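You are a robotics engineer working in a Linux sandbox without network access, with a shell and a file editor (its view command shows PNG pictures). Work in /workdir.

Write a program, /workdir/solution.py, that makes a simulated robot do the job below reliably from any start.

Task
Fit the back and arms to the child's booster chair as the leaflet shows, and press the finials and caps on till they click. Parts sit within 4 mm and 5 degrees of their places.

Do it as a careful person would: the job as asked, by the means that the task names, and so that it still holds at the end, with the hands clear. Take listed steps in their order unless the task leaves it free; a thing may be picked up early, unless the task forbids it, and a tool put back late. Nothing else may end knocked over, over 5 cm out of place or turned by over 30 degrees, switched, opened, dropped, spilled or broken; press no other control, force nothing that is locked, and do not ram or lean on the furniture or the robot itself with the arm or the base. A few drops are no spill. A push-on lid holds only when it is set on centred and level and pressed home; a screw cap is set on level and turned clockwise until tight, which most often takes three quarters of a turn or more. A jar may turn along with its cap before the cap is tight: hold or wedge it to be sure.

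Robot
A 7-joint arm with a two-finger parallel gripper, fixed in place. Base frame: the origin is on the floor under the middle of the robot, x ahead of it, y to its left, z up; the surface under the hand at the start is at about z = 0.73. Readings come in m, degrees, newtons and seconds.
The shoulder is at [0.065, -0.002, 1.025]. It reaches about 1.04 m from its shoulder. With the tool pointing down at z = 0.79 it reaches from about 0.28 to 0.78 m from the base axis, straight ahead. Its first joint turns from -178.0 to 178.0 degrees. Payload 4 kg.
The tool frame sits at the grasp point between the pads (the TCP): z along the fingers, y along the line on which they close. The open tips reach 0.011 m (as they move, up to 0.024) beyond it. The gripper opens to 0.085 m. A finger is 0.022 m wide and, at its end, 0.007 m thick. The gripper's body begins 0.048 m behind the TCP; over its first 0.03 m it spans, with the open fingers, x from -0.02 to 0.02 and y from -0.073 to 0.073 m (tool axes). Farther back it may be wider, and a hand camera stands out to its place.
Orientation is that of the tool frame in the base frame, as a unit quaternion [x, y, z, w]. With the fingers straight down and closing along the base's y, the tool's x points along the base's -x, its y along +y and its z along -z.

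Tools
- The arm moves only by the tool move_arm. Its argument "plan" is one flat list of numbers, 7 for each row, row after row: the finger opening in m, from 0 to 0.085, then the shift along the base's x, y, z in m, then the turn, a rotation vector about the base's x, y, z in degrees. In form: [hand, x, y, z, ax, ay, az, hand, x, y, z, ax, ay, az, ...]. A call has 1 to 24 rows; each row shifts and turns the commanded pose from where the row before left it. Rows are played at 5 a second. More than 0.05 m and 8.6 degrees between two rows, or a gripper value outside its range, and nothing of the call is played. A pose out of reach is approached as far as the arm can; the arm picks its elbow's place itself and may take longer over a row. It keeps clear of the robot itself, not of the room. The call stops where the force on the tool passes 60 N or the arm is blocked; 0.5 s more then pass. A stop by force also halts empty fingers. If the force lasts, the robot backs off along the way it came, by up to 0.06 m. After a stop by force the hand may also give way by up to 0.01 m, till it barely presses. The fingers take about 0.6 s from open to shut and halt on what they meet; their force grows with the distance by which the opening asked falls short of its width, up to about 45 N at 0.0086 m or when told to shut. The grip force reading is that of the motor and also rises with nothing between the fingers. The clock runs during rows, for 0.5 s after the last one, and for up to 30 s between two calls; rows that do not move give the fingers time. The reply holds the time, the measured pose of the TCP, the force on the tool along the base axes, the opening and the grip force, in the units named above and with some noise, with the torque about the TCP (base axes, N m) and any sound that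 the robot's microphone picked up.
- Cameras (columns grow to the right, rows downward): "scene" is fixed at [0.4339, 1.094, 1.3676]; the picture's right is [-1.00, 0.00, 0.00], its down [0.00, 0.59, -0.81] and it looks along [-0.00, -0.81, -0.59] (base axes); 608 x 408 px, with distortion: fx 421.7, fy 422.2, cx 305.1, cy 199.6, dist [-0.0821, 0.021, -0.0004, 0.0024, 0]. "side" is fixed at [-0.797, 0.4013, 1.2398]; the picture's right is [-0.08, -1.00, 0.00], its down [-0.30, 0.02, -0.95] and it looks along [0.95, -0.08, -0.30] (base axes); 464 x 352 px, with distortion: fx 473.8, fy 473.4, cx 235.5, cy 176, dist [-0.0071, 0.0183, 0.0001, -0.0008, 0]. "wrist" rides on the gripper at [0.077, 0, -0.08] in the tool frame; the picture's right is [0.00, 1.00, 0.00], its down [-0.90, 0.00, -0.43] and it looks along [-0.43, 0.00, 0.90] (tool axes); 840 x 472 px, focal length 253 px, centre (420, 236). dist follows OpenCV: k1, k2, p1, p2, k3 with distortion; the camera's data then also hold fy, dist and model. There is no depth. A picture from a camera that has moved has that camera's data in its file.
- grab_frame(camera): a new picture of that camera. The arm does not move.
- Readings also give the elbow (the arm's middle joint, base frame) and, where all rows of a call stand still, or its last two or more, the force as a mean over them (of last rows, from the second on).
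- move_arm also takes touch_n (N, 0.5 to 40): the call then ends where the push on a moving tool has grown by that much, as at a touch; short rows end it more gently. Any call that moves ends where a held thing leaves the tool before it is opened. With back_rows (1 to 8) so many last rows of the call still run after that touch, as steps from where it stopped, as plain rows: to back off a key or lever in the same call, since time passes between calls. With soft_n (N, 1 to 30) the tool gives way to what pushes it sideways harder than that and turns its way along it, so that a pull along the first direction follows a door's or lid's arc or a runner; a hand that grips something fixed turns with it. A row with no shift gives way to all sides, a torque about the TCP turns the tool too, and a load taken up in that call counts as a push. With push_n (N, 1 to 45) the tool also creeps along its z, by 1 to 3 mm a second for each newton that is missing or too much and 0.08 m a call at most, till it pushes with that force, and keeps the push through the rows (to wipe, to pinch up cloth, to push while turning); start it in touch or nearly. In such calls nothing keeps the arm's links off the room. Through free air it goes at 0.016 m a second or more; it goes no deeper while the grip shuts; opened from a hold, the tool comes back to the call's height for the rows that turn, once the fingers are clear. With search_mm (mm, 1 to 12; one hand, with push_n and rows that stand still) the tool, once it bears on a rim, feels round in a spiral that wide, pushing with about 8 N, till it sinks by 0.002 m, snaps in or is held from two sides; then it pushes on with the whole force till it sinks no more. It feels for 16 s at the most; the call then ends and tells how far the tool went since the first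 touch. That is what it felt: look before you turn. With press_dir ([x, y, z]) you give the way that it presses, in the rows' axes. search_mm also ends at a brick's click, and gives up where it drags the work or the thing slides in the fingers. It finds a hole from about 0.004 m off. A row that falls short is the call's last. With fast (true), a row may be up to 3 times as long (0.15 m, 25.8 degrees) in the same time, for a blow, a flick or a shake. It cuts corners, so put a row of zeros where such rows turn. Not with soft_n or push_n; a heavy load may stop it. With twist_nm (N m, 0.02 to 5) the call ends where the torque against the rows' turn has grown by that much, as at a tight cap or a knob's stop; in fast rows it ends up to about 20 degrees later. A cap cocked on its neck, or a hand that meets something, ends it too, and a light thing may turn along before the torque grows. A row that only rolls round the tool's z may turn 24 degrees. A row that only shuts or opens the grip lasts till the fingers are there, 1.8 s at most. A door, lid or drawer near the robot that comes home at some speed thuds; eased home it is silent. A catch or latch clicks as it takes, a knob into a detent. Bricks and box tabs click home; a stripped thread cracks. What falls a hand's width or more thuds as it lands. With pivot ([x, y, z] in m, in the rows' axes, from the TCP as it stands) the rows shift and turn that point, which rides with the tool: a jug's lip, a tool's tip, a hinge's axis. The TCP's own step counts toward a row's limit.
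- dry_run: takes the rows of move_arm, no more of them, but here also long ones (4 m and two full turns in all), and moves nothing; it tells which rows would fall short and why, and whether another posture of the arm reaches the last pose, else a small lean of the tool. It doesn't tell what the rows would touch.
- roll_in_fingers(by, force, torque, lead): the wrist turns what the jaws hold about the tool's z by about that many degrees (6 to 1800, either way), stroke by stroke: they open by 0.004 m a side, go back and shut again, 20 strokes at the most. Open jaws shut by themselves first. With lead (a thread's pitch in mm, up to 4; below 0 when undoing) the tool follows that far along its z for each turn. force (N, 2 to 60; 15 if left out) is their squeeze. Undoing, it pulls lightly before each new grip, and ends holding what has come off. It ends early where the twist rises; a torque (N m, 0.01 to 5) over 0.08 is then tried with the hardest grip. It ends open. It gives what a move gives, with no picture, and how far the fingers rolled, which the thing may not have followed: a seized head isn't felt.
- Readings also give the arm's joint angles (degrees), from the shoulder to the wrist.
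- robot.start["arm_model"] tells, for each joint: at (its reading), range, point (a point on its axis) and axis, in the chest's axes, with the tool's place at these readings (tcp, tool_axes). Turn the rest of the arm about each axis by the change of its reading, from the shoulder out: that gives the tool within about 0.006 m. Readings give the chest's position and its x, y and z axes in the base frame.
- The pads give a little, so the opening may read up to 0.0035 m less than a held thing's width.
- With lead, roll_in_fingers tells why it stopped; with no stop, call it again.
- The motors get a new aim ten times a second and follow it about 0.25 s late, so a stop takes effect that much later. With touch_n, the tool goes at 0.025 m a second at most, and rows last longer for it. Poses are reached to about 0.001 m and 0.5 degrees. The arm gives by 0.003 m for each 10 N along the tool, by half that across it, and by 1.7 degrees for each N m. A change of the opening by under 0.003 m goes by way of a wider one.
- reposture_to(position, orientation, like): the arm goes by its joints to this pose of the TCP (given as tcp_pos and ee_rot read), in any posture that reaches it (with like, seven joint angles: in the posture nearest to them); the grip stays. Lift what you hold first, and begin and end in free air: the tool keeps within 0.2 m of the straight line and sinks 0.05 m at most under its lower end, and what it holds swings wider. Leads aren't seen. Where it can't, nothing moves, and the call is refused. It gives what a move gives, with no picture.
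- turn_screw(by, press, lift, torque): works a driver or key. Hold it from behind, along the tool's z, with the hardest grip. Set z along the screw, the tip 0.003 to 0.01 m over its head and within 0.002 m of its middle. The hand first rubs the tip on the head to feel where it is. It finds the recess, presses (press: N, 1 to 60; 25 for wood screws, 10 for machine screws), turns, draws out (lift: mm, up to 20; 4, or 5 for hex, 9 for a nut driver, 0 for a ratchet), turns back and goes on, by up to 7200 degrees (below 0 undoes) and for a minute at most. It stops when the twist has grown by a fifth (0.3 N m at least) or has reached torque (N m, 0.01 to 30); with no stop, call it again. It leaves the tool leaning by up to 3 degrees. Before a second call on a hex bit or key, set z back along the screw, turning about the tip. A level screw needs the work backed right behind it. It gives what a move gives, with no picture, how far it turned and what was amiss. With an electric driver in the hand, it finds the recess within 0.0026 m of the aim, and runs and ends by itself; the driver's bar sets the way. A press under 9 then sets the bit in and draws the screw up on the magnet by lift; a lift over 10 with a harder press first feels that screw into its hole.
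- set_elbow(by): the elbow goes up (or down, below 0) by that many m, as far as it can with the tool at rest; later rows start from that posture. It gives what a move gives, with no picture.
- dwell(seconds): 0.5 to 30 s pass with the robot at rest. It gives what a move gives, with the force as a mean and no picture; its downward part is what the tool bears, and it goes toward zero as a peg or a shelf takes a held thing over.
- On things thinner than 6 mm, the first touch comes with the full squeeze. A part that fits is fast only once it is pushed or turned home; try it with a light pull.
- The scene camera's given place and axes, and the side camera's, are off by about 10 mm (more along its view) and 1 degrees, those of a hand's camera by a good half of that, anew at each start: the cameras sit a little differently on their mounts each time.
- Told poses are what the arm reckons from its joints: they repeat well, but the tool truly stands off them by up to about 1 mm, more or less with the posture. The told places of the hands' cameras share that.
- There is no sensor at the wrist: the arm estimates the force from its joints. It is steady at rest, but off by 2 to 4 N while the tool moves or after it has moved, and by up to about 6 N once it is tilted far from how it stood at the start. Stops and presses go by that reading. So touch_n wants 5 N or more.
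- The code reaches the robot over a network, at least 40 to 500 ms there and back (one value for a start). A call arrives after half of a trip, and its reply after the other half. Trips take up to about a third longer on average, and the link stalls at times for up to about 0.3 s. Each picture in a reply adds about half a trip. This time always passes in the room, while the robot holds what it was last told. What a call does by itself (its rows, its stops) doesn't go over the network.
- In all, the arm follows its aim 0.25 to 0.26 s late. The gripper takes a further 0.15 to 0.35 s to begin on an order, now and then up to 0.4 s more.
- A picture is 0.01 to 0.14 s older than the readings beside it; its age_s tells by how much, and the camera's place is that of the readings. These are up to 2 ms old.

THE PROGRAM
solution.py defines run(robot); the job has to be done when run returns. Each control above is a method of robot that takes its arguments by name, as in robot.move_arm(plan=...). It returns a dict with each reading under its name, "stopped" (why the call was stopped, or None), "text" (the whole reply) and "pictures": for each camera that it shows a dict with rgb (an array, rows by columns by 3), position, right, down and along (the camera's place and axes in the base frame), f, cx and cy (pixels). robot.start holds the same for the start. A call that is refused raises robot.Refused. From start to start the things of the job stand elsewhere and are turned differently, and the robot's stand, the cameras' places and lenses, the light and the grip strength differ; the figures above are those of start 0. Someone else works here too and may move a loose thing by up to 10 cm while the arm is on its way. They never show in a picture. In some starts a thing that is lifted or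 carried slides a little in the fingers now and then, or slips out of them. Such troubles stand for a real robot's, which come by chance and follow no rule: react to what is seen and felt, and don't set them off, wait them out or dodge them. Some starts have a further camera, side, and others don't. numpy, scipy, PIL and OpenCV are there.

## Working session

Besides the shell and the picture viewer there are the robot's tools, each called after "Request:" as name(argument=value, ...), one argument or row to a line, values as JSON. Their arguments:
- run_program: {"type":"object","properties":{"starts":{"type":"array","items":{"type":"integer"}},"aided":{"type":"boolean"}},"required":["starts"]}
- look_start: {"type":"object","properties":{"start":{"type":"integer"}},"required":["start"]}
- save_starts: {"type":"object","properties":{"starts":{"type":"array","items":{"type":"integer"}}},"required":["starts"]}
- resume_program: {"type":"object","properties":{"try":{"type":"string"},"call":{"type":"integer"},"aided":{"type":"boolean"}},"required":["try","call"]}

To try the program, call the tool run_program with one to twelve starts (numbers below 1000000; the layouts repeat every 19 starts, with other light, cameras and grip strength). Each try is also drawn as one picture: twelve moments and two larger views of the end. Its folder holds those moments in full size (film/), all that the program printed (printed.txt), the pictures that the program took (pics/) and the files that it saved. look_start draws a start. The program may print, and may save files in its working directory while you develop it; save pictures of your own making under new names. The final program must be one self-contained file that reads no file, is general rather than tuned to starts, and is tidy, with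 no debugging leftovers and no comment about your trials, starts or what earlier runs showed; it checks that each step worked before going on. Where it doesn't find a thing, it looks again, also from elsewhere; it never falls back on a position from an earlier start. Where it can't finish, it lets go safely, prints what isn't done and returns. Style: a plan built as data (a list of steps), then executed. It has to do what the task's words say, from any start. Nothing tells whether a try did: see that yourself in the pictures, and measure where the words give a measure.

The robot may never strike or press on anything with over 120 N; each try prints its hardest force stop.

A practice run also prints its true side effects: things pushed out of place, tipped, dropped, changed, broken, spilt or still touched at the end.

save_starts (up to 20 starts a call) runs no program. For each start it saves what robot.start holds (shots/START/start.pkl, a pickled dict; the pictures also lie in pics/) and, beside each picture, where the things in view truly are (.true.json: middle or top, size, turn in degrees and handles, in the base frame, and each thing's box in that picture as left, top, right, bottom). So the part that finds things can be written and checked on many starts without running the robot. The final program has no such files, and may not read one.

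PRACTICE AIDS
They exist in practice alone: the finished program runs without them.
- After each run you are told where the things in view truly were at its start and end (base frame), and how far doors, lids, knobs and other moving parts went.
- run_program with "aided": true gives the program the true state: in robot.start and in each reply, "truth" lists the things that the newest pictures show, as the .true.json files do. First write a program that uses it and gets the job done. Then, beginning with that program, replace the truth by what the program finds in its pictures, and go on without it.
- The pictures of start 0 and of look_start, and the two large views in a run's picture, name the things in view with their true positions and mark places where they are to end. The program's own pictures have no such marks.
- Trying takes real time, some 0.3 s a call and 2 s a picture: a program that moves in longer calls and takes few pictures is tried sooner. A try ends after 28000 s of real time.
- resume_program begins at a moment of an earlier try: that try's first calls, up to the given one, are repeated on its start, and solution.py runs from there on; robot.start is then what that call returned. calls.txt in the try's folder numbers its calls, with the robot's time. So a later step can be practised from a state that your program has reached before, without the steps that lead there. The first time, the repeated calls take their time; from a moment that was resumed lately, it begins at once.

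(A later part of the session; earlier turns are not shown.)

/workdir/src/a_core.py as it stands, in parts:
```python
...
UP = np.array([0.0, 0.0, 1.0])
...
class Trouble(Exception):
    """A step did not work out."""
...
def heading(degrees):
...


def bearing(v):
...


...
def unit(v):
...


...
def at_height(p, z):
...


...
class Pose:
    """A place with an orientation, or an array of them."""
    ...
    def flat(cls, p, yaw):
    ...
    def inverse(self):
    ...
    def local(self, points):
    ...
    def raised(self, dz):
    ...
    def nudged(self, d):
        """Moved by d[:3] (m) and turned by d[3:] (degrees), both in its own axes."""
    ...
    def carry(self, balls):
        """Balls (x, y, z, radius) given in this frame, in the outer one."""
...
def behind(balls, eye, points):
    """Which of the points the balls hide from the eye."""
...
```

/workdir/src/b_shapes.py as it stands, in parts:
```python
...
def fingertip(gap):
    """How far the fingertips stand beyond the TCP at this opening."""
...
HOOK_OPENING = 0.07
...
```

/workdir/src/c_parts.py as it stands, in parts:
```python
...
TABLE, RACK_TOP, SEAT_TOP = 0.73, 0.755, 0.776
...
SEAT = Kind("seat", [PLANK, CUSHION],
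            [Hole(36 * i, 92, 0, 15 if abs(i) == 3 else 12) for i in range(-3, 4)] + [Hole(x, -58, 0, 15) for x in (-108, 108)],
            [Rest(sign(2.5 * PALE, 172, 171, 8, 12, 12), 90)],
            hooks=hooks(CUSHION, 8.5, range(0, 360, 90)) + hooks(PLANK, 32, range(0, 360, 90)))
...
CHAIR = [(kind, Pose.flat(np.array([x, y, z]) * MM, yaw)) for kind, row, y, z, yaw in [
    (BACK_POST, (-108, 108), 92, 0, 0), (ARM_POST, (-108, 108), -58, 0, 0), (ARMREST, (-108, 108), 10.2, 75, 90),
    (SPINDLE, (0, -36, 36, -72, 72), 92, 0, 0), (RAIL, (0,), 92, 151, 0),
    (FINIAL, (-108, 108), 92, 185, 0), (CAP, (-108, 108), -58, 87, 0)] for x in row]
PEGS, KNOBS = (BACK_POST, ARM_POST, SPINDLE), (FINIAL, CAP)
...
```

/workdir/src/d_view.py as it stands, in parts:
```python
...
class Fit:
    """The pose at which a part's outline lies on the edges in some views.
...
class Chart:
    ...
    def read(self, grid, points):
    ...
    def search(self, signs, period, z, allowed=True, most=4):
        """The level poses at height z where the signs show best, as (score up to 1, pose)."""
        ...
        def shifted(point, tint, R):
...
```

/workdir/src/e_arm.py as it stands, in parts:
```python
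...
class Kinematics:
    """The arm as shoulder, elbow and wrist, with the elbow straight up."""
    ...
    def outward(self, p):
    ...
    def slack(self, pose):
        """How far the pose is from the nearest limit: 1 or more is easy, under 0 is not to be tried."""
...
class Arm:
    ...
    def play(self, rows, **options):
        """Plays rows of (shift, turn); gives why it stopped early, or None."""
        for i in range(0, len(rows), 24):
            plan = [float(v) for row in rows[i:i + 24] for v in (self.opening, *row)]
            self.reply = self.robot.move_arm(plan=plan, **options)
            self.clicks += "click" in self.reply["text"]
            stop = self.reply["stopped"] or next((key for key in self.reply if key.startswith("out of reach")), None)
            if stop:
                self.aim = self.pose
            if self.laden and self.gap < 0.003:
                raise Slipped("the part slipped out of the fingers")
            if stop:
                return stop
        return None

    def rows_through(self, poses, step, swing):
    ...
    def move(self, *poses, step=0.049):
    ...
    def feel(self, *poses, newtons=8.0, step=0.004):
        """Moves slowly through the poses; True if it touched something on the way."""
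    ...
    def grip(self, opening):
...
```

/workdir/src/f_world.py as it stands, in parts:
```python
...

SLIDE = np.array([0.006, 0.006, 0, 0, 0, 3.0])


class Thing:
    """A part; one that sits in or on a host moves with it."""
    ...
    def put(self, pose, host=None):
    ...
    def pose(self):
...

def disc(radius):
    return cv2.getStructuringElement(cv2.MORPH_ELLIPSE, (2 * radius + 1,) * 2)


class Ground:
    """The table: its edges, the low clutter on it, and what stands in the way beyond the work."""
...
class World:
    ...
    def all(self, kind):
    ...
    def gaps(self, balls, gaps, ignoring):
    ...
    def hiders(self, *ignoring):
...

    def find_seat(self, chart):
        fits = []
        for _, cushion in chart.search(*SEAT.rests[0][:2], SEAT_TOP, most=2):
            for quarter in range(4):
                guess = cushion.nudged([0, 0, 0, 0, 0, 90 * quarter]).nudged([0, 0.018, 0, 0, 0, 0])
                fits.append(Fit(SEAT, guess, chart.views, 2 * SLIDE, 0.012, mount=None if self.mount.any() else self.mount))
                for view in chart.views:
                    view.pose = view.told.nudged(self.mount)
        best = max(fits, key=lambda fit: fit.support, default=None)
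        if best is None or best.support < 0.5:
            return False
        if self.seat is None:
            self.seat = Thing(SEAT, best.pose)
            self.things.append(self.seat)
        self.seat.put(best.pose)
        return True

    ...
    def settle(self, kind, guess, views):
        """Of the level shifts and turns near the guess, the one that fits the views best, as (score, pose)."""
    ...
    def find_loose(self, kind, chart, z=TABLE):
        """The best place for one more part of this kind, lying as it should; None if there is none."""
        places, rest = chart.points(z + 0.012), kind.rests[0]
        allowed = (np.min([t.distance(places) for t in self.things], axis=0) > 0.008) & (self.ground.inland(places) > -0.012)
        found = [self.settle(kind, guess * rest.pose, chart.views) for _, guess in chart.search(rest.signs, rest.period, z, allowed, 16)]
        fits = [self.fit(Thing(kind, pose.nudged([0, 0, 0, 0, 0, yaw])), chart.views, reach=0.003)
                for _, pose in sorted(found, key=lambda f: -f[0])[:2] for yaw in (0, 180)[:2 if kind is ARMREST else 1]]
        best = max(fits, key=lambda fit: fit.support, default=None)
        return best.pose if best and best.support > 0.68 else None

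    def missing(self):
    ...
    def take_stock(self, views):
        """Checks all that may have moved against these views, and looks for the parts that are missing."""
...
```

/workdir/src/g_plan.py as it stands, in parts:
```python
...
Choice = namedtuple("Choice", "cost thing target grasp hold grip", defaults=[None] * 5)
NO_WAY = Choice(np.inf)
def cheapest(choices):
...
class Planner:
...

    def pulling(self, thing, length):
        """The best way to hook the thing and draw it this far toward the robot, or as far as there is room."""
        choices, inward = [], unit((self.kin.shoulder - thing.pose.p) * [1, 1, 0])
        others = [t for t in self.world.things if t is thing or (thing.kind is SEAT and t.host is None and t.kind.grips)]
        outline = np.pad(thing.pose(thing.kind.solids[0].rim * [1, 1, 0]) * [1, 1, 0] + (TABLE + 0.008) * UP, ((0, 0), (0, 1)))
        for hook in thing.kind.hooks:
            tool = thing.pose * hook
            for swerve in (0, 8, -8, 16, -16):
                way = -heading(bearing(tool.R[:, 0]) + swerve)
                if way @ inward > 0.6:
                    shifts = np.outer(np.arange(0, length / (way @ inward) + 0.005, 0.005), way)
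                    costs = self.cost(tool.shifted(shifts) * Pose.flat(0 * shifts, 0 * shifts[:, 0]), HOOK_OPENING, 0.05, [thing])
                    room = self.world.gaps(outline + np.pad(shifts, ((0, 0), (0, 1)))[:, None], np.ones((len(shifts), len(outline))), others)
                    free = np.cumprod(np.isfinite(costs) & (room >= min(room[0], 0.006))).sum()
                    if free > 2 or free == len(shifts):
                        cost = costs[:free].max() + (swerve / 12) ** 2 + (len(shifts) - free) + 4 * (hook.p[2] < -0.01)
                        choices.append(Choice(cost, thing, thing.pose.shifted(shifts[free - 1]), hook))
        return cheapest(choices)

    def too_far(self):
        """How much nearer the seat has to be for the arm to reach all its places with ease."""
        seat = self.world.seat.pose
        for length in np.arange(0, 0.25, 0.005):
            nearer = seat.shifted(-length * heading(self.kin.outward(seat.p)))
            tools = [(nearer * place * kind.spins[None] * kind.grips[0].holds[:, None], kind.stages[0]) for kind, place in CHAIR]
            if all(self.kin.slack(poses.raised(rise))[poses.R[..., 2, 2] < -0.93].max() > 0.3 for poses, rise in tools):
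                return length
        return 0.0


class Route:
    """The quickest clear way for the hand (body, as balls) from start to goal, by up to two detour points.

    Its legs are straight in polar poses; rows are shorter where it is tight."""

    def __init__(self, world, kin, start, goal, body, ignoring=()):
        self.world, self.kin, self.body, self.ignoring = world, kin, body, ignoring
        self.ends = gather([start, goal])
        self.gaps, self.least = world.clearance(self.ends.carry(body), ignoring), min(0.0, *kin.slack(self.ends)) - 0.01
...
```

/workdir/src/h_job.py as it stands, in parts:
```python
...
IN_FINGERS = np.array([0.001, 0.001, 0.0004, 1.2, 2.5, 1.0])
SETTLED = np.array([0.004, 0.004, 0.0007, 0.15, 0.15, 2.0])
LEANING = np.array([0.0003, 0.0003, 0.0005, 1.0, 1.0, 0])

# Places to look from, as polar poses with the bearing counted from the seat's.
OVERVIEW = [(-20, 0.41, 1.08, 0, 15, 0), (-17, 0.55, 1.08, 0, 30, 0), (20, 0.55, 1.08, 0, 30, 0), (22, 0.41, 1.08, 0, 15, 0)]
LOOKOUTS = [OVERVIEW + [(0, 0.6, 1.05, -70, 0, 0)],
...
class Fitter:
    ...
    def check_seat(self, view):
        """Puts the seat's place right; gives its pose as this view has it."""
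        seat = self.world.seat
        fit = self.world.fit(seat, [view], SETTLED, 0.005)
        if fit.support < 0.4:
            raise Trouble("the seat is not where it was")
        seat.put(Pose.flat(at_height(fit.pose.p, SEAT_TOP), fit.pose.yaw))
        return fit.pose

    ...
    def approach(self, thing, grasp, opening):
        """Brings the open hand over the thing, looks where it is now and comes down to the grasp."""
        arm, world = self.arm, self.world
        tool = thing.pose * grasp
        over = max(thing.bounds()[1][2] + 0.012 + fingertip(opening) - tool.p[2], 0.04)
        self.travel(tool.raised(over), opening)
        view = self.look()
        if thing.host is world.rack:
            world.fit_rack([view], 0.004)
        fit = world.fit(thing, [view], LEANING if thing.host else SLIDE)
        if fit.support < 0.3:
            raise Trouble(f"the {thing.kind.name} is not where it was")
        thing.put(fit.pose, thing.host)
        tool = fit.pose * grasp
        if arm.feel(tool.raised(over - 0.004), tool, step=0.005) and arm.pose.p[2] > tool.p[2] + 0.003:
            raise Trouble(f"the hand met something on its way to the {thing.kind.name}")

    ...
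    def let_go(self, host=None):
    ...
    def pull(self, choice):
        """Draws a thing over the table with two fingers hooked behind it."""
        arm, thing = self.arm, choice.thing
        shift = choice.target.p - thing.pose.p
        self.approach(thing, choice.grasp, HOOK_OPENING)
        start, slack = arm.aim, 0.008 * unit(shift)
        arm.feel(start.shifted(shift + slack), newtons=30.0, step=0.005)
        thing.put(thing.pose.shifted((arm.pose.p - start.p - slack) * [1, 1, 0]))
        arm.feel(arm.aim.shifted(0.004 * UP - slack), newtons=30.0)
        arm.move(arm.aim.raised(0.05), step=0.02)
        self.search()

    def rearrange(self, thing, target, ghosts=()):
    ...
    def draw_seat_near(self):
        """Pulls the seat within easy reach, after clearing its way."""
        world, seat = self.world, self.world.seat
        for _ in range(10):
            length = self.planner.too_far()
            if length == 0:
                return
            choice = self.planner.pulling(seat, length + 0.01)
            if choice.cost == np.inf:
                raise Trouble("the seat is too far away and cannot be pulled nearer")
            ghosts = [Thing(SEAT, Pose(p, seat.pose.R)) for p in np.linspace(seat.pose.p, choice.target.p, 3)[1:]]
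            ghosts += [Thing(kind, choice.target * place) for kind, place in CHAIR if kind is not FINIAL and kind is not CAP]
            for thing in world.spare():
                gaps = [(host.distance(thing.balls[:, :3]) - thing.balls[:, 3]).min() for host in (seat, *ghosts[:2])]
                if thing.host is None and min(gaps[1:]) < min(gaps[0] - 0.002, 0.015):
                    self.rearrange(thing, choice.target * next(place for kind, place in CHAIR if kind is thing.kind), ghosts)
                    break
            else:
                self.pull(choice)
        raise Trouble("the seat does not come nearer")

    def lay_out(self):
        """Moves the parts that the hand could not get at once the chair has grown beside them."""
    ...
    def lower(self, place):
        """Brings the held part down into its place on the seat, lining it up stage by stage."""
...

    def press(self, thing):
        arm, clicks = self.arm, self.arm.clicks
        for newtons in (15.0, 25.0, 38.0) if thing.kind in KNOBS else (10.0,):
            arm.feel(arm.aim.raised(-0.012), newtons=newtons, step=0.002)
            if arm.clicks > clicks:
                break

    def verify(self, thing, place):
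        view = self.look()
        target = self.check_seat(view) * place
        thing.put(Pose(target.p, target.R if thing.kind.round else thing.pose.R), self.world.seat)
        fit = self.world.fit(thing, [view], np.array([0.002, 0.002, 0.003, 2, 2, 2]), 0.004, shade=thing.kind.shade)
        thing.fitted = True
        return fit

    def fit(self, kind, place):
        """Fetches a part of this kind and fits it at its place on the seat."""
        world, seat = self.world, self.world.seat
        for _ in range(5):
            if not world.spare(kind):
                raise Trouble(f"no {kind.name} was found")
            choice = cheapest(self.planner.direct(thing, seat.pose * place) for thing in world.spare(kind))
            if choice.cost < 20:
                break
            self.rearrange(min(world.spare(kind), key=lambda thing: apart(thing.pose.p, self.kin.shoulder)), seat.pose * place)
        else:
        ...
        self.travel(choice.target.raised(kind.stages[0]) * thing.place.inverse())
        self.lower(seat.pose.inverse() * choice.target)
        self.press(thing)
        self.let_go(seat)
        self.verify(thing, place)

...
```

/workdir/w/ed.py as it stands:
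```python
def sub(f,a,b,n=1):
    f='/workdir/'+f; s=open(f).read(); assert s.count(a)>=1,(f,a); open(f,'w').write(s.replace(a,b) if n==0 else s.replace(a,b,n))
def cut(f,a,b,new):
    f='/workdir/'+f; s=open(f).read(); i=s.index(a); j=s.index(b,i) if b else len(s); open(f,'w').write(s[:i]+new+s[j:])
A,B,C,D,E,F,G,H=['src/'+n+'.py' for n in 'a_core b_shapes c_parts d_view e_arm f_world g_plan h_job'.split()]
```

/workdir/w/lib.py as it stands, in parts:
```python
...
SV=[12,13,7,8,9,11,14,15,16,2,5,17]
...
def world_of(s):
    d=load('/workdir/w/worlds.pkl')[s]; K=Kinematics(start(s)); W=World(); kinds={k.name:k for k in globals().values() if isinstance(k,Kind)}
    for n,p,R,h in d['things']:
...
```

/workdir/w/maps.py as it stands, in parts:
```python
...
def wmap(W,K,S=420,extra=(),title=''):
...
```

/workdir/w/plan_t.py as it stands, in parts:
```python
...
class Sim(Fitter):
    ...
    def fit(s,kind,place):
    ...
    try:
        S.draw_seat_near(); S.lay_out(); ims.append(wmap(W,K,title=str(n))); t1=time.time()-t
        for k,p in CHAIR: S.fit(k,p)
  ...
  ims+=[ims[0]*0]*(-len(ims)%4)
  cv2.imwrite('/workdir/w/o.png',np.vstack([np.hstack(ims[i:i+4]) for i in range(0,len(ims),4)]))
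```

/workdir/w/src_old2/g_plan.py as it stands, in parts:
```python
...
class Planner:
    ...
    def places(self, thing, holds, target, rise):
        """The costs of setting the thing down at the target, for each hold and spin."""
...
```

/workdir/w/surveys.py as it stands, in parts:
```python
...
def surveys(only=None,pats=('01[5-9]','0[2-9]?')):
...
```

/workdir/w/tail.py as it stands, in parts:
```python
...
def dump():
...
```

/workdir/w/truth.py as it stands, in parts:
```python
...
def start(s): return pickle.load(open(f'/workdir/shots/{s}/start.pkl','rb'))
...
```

View /workdir/w/o.png

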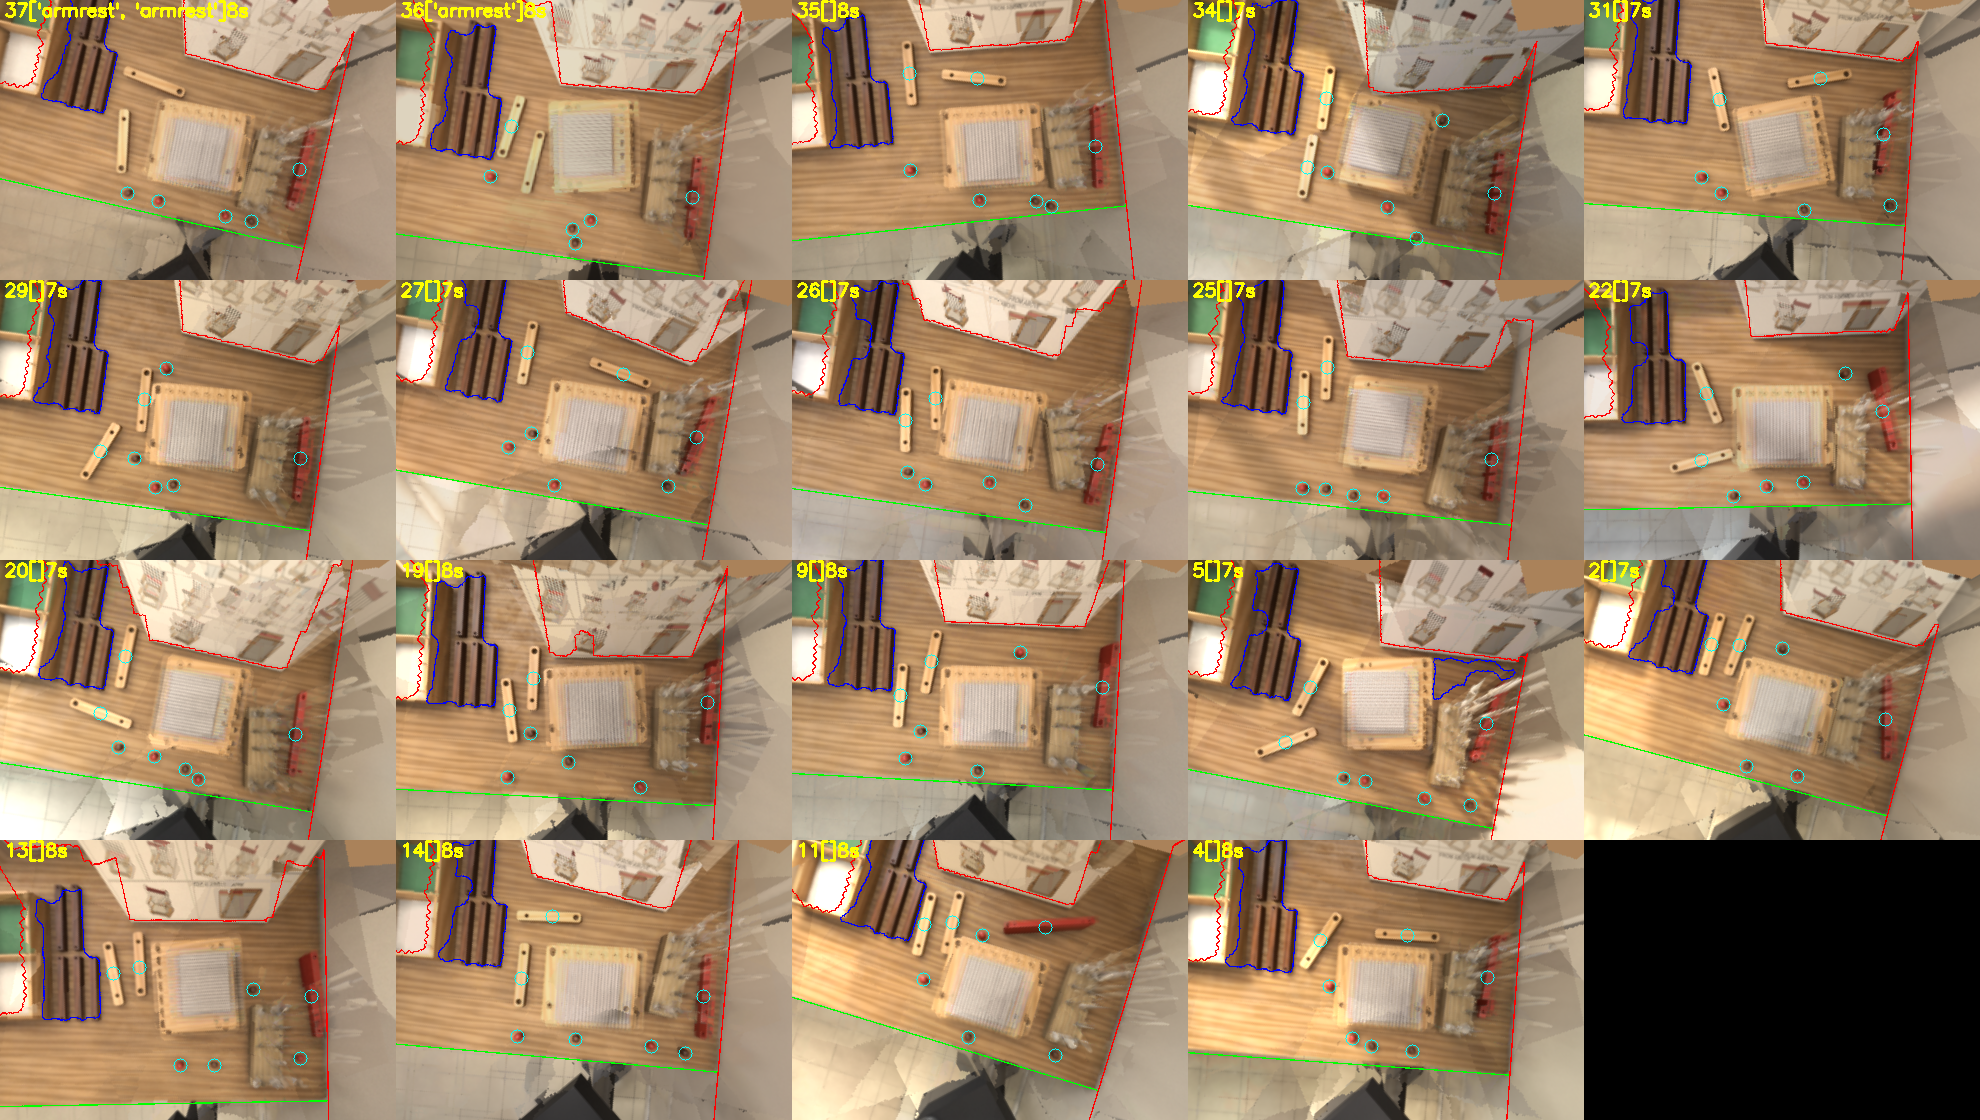

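```bash
cd /workdir/w && python3 - <<'E'
from ed import *
cut(F,"        found = [self.settle(kind","        best = max(fits","""        found = [self.settle(kind, guess.nudged([0, 0, 0, 0, 0, yaw]) * rest.pose, chart.views)
                 for _, guess in chart.search(rest.signs, rest.period, z, allowed, 16 if kind in KNOBS else 8)
                 for yaw in range(0, 360, rest.period or 360)]
        fits = [self.fit(Thing(kind, pose), chart.views, reach=0.003) for _, pose in sorted(found, key=lambda f: -f[0])[:3]]
""")
# the chair as one shape
sub(F,"def disc(radius):",'''class Assembly:
    """The seat with the parts fitted to it, as one shape in the seat's axes."""

    def __init__(self, parts):
        self.members, self.found = [(SEAT, Pose())] + [(part.kind, part.place) for part in parts], None

    def edges(self, eye):
        if self.found is None:
            found = []
            for kind, place in self.members:
                points, normals, tints = kind.edges(place.local(eye))
                others = [at.carry(other.balls) for other, at in self.members[1:] if at is not place] + [np.zeros((0, 4))]
                keep = ~behind(np.vstack(others), eye, place(points)) & ((kind is SEAT) | (place(points)[:, 2] > 0.002))
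                found.append((place(points)[keep], normals[keep] @ place.R.T, tints[keep]))
            self.found = [np.vstack(column) for column in zip(*found)]
        return self.found


def disc(radius):''')
sub(F,"    def find_seat(self",'''    def fit_chair(self, view, *ignoring):
        parts = [t for t in self.things if t.fitted and t not in ignoring]
        return Fit(Assembly(parts), self.seat.pose, [view], SETTLED, 0.005, self.hiders(self.seat, *parts))

    def find_seat(self''')
sub(F,"SLIDE = np.array([0.006, 0.006, 0, 0, 0, 3.0])\n","""SLIDE = np.array([0.006, 0.006, 0, 0, 0, 3.0])
SETTLED = np.array([0.004, 0.004, 0.0007, 0.15, 0.15, 2.0])
LEANING = np.array([0.0003, 0.0003, 0.0005, 1.0, 1.0, 0])
""")
cut(H,"SETTLED = ","\n# Places to look","")
sub(H,"fit = self.world.fit(seat, [view], SETTLED, 0.005)","fit = self.world.fit_chair(view)")
sub(E,'self.clicks += "click" in self.reply["text"]','self.clicks += any(sound in self.reply.get("heard", "") for sound in ("snap", "click"))')
# pulling
cut(G,"    def pulling(","class Route:",'''    def pulling(self, thing, length):
        """The best way to hook the thing and draw it this far toward the robot, or as far as there is room."""
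        world, choices, inward = self.world, [], unit((self.kin.shoulder - thing.pose.p) * [1, 1, 0])
        others = [t for t in world.things if t is thing or (thing.kind is SEAT and t.host is None and t.kind.grips)]
        for hook in thing.kind.hooks:
            tool = thing.pose * hook
            outline = np.pad(thing.pose(thing.kind.solids[0].rim) * [1, 1, 0] + (TABLE + 0.008) * UP, ((0, 0), (0, 1)))
            for swerve in (0, 8, -8, 16, -16):
                way = -heading(bearing(tool.R[:, 0]) + swerve)
                if way @ inward > 0.6:
                    shifts = np.outer(np.arange(0, length / (way @ inward) + 0.005, 0.005), way)
                    costs = self.cost(Pose.flat(shifts, 0 * shifts[:, 0]) * tool, HOOK_OPENING, 0.05, [thing])
                    outlines = outline + np.pad(shifts, ((0, 0), (0, 1)))[:, None]
                    room = world.gaps(outlines, np.ones(outlines.shape[:2]), others)
                    overhang = -world.ground.chart.read(world.ground.edge, outlines).min(1)
                    wanted = min(room[0], 0.006 if thing.kind is SEAT else 0.035)
                    free = np.cumprod(np.isfinite(costs) & (room >= wanted) & (overhang < 0.01)).sum()
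                    if free > 2:
                        cost = costs[:free].max() + (swerve / 12) ** 2 + (len(shifts) - free) + 4 * (hook.p[2] < -0.01)
                        choices.append(Choice(cost, thing, thing.pose.shifted(shifts[free - 1]), hook))
        return cheapest(choices)

    def too_far(self):
        """How much nearer the seat has to be for the arm to reach all its places."""
        seat = self.world.seat.pose
        for length in np.arange(0, 0.25, 0.005):
            nearer = seat.shifted(-length * heading(self.kin.outward(seat.p)))
            tools = [(nearer * place * kind.spins[None] * kind.grips[0].holds[:, None], kind.stages[0]) for kind, place in CHAIR]
            if all(self.kin.slack(poses.raised(rise))[(poses.R[..., 2, 2] < -0.93)].max() > 0.15 for poses, rise in tools):
                return length
        return 0.0


''')
cut(H,"        start, slack = arm.aim","        self.search()","""        start, slack = arm.aim, 0.008 * unit(shift)
        hooked = start.shifted(slack - 0.006 * UP * (choice.grasp.p[2] > 0))
        arm.feel(hooked, hooked.shifted(shift), newtons=35.0, step=0.005)
        thing.put(thing.pose.shifted((arm.pose.p - hooked.p) * [1, 1, 0]))
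        arm.feel(Pose(at_height(arm.aim.p - slack, start.p[2] + 0.006), start.R), newtons=30.0)
        arm.play(arm.rows_through([arm.aim.raised(0.045)], 0.02, 8.5))
""")
sub(H,"""            length = self.planner.too_far()
            if length == 0:
                return
            choice = self.planner.pulling(seat, length + 0.01)
            if choice.cost == np.inf:
                raise Trouble("the seat is too far away and cannot be pulled nearer")
""","""            length = self.planner.too_far()
            choice = self.planner.pulling(seat, length + 0.015) if length else NO_WAY
            if choice.cost == np.inf:
                return
""")
sub(H,"""        if fit.support < 0.3:
            raise Trouble(f"the {thing.kind.name} is not where it was")
""","""        if fit.support < (0.15 if thing.host else 0.4):
            raise Trouble(f"the {thing.kind.name} is not where it was")
""")
cut(H,"    def press(self","    def verify(",'''    def press(self, thing, clicks):
        """Presses the held part home; a knob that has not clicked by then is pressed with the shut fingers."""
        arm = self.arm
        for newtons in (10.0, 18.0):
            arm.feel(arm.aim.raised(-0.006), newtons=newtons, step=0.002)
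            if thing.kind not in KNOBS or arm.clicks > clicks:
                return self.let_go(self.world.seat)
        self.let_go(self.world.seat)
        top = thing.pose([0, 0, thing.kind.solids[0].z[-1]])
        tool = Pose(top - fingertip(0.0) * arm.aim.R[:, 2], arm.aim.R)
        arm.grip(0.0)
        arm.feel(tool.raised(0.008), tool.raised(-0.02), newtons=35.0)
        arm.move(tool.raised(0.03), step=0.02)
        if arm.clicks == clicks:
            raise Trouble(f"the {thing.kind.name} did not click")

''')
sub(H,"""        self.lower(seat.pose.inverse() * choice.target)
        self.press(thing)
        self.let_go(seat)
""","""        clicks = self.arm.clicks
        self.lower(seat.pose.inverse() * choice.target)
        self.press(thing, clicks)
""")
sub(H,"thing.put(Pose(target.p, target.R if thing.kind.round else thing.pose.R), self.world.seat)","thing.put(target, self.world.seat)")
E
grep -n "heard" /workdir/runs/018_start13/printed.txt /workdir/runs/018_start13/calls.txt | head -3; head -3 /workdir/runs/018_start13/calls.txt
cat > mkworlds.py <<'E'
from surveys import *
out={}
for s,vs,W in surveys():
    if s%19 in out: continue
    W.things=[t for t in W.things if t.host or not t.kind.grips]
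    W.ground=Ground(vs[:5],W.things,W.kin.shoulder); W.take_stock(vs); G=W.ground=Ground(vs,W.things,W.kin.shoulder)
    print(s,[k.name for k in W.missing()],end='; ')
    out[s%19]=dict(K=W.kin.__dict__,ground=(G.wall,G.edge,G.clutter,G.chart.corner),things=[(t.kind.name,t.pose.p,t.pose.R,t.host is not None) for t in W.things])
pickle.dump(out,open('worlds.pkl','wb'))
E
python3 mkworlds.py; python3 - <<'E'
import sys; sys.path.insert(0,'/workdir/w')
from ed import *
sub('w/lib.py',"K=Kinematics(start(s));","K=Kinematics.__new__(Kinematics); K.__dict__.update(d['K']);")
sub('w/plan_t.py',"or SV:","or range(19):")
sub('w/plan_t.py',"%4)","%5)"); sub('w/plan_t.py',"ims[i:i+4]) for i in range(0,len(ims),4)","ims[i:i+5]) for i in range(0,len(ims),5)")
sub('w/plan_t.py',"S.lay_out(); ims.append(wmap(W,K,title=str(n)))","S.lay_out(); ims.append(wmap(W,K,S=390,title=str(n)))")
E
```

```text
1 1.2 s move_arm
2 3.6 s set_elbow
3 6.5 s move_arm
37 []; 36 []; 35 []; 34 []; 31 []; 29 []; 27 []; 26 []; 25 []; 22 []; 20 []; 19 []; 9 []; 5 []; 2 []; 13 []; 14 []; 11 []; 4 []; 
```

```bash
cd /workdir/w && timeout 560 python3 plan_t.py
```

```text
0 2s 4s [0.1, 0.3, 0.0, 0.0, 0.8, 3.9, 0.0, 0.2, 0.2, 0.4, 0.4, 5.9, 0.4, 0.9, 0.0, 0.0] take cap 0 [ 2. -0. -0.]; pull seat 35 pitch 16 z19 c0.3
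1 2s 4s [0.2, 0.0, 0.0, 0.0, 2.7, 2.8, 0.0, 0.0, 0.0, 1.3, 0.0, 0.6, 0.5, 1.2, 0.0, 1.4] take finial 1 [-12.  -0.  -0.]; pull seat 25 pitch 20 z20 c0.6
2 0s 0s [] !!there is no way to take the armrest
3 3s 6s [0.3, 0.3, 0.0, 0.0, 0.8, 1.6, 0.0, 0.2, 0.2, 0.4, 0.4, 1.8, 0.3, 0.5, 0.0, 1.1] take finial 1 [-5. -0. -0.]; take finial 1 [-5. -0. -0.]; pull seat 50 pitch -0 z17 c0.0
4 0s 1s [] !!there is no way to take the armrest
5 8s 10s [1.1, 1.1, 0.0, 0.0, 2.9, 4.9, 0.0, 0.0, 0.0, 1.3, 0.8, 0.8, 0.3, 0.0, 0.0, 0.0] take finial 0 [-3. -0. -0.]; take finial 0 [19. -0. -0.]; take cap 0 [ 4. -0. -0.]; pull seat 165 pitch 24 z20 c4.3
6 5s 7s [0.3, 0.3, 0.0, 0.0, 5.7, 3.7, 0.0, 0.0, 0.0, 1.3, 0.0, 0.6, 0.3, 0.0, 0.0, 0.3] take finial 0 [-7. -0. -0.]; take cap 0 [-4. -0. -0.]; pull seat 115 pitch 16 z19 c0.4
7 5s 7s [0.3, 1.1, 0.0, 0.0, 0.9, 1.5, 0.0, 0.2, 0.2, 1.5, 1.6, 3.6, 0.7, 1.6, 0.0, 0.3] take finial 1 [ 6. -0. -0.]; take cap 2 [  6. -10.  -0.]; pull seat 100 pitch 12 z19 c0.2
8 1s 3s [0.3, 0.3, 0.0, 0.0, 1.4, 9.3, 0.0, 0.2, 0.2, 0.5, 0.3, 1.1, 0.3, 0.0, 0.0, 0.3] 
9 1s 3s [0.0, 0.0, 0.0, 0.0, 0.9, 4.2, 0.0, 0.2, 0.2, 0.4, 0.4, 4.7, 0.1, 1.1, 0.0, 0.3] 
10 1s 4s [0.3, 0.3, 0.0, 0.0, 1.8, 0.8, 0.3, 0.5, 0.4, 1.0, 0.6, 5.9, 0.3, 0.9, 0.0, 0.1] take finial 1 [-0. 10. -0.]; take armrest 5 [-18.  10.  -0.]
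11 1s 4s [0.1, 0.0, 0.0, 0.0, 4.1, 0.8, 0.0, 0.1, 0.1, 0.6, 0.3, 3.5, 0.3, 0.0, 0.0, 0.0] take finial 0 [-19.  -0.  -0.]; take armrest 9 [-33.  10.  -0.]
12 0s 1s [] pull armrest 10 pitch 24 z20 c21.6; !!there is no way to take the armrest
13 5s 8s [0.0, 0.0, 0.0, 0.0, 1.9, 2.9, 0.0, 0.0, 0.0, 0.0, 1.2, 4.7, 0.0, 0.4, 0.0, 0.1] take finial 0 [-6. -0. -0.]; take cap 0 [-7. -0. -0.]; pull seat 120 pitch 16 z19 c0.4
14 1s 4s [0.3, 0.3, 0.0, 0.0, 2.0, 9.3, 0.0, 0.2, 0.2, 0.5, 0.4, 1.1, 0.1, 0.0, 0.0, 0.1] pull armrest 30 pitch 20 z20 c15.6
15 4s 6s [0.3, 0.3, 0.2, 0.0, 2.3, 3.5, 0.0, 0.0, 0.0, 1.2, 0.0, 4.2, 0.5, 0.2, 1.1, 1.1] take finial 1 [ 7. -0. -0.]; pull seat 125 pitch 24 z20 c0.9
16 3s 5s [0.3, 0.3, 0.0, 0.0, 1.8, 9.8, 0.0, 0.2, 0.2, 0.4, 1.0, 1.9, 0.3, 0.5, 0.0, 0.7] take finial 1 [ 1. -0. -0.]; pull seat 25 pitch -0 z17 c0.0; pull armrest 60 pitch 24 z20 c9.8
17 4s 7s [0.3, 0.3, 0.0, 0.0, 1.8, 4.5, 0.0, 0.0, 0.0, 1.2, 0.0, 0.6, 0.3, 0.0, 0.0, 0.8] take finial 1 [ 6. -0. -0.]; take cap 0 [-3. -0. -0.]; pull seat 100 pitch 12 z19 c0.2
18 1s 5s [0.4, 0.0, 0.0, 0.0, 1.6, 1.8, 0.0, 0.3, 0.2, 1.1, 0.3, 2.0, 1.0, 0.8, 0.0, 0.0] pull seat 30 pitch -0 z17 c0.0; take armrest 6 [64. 30. -0.]
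```

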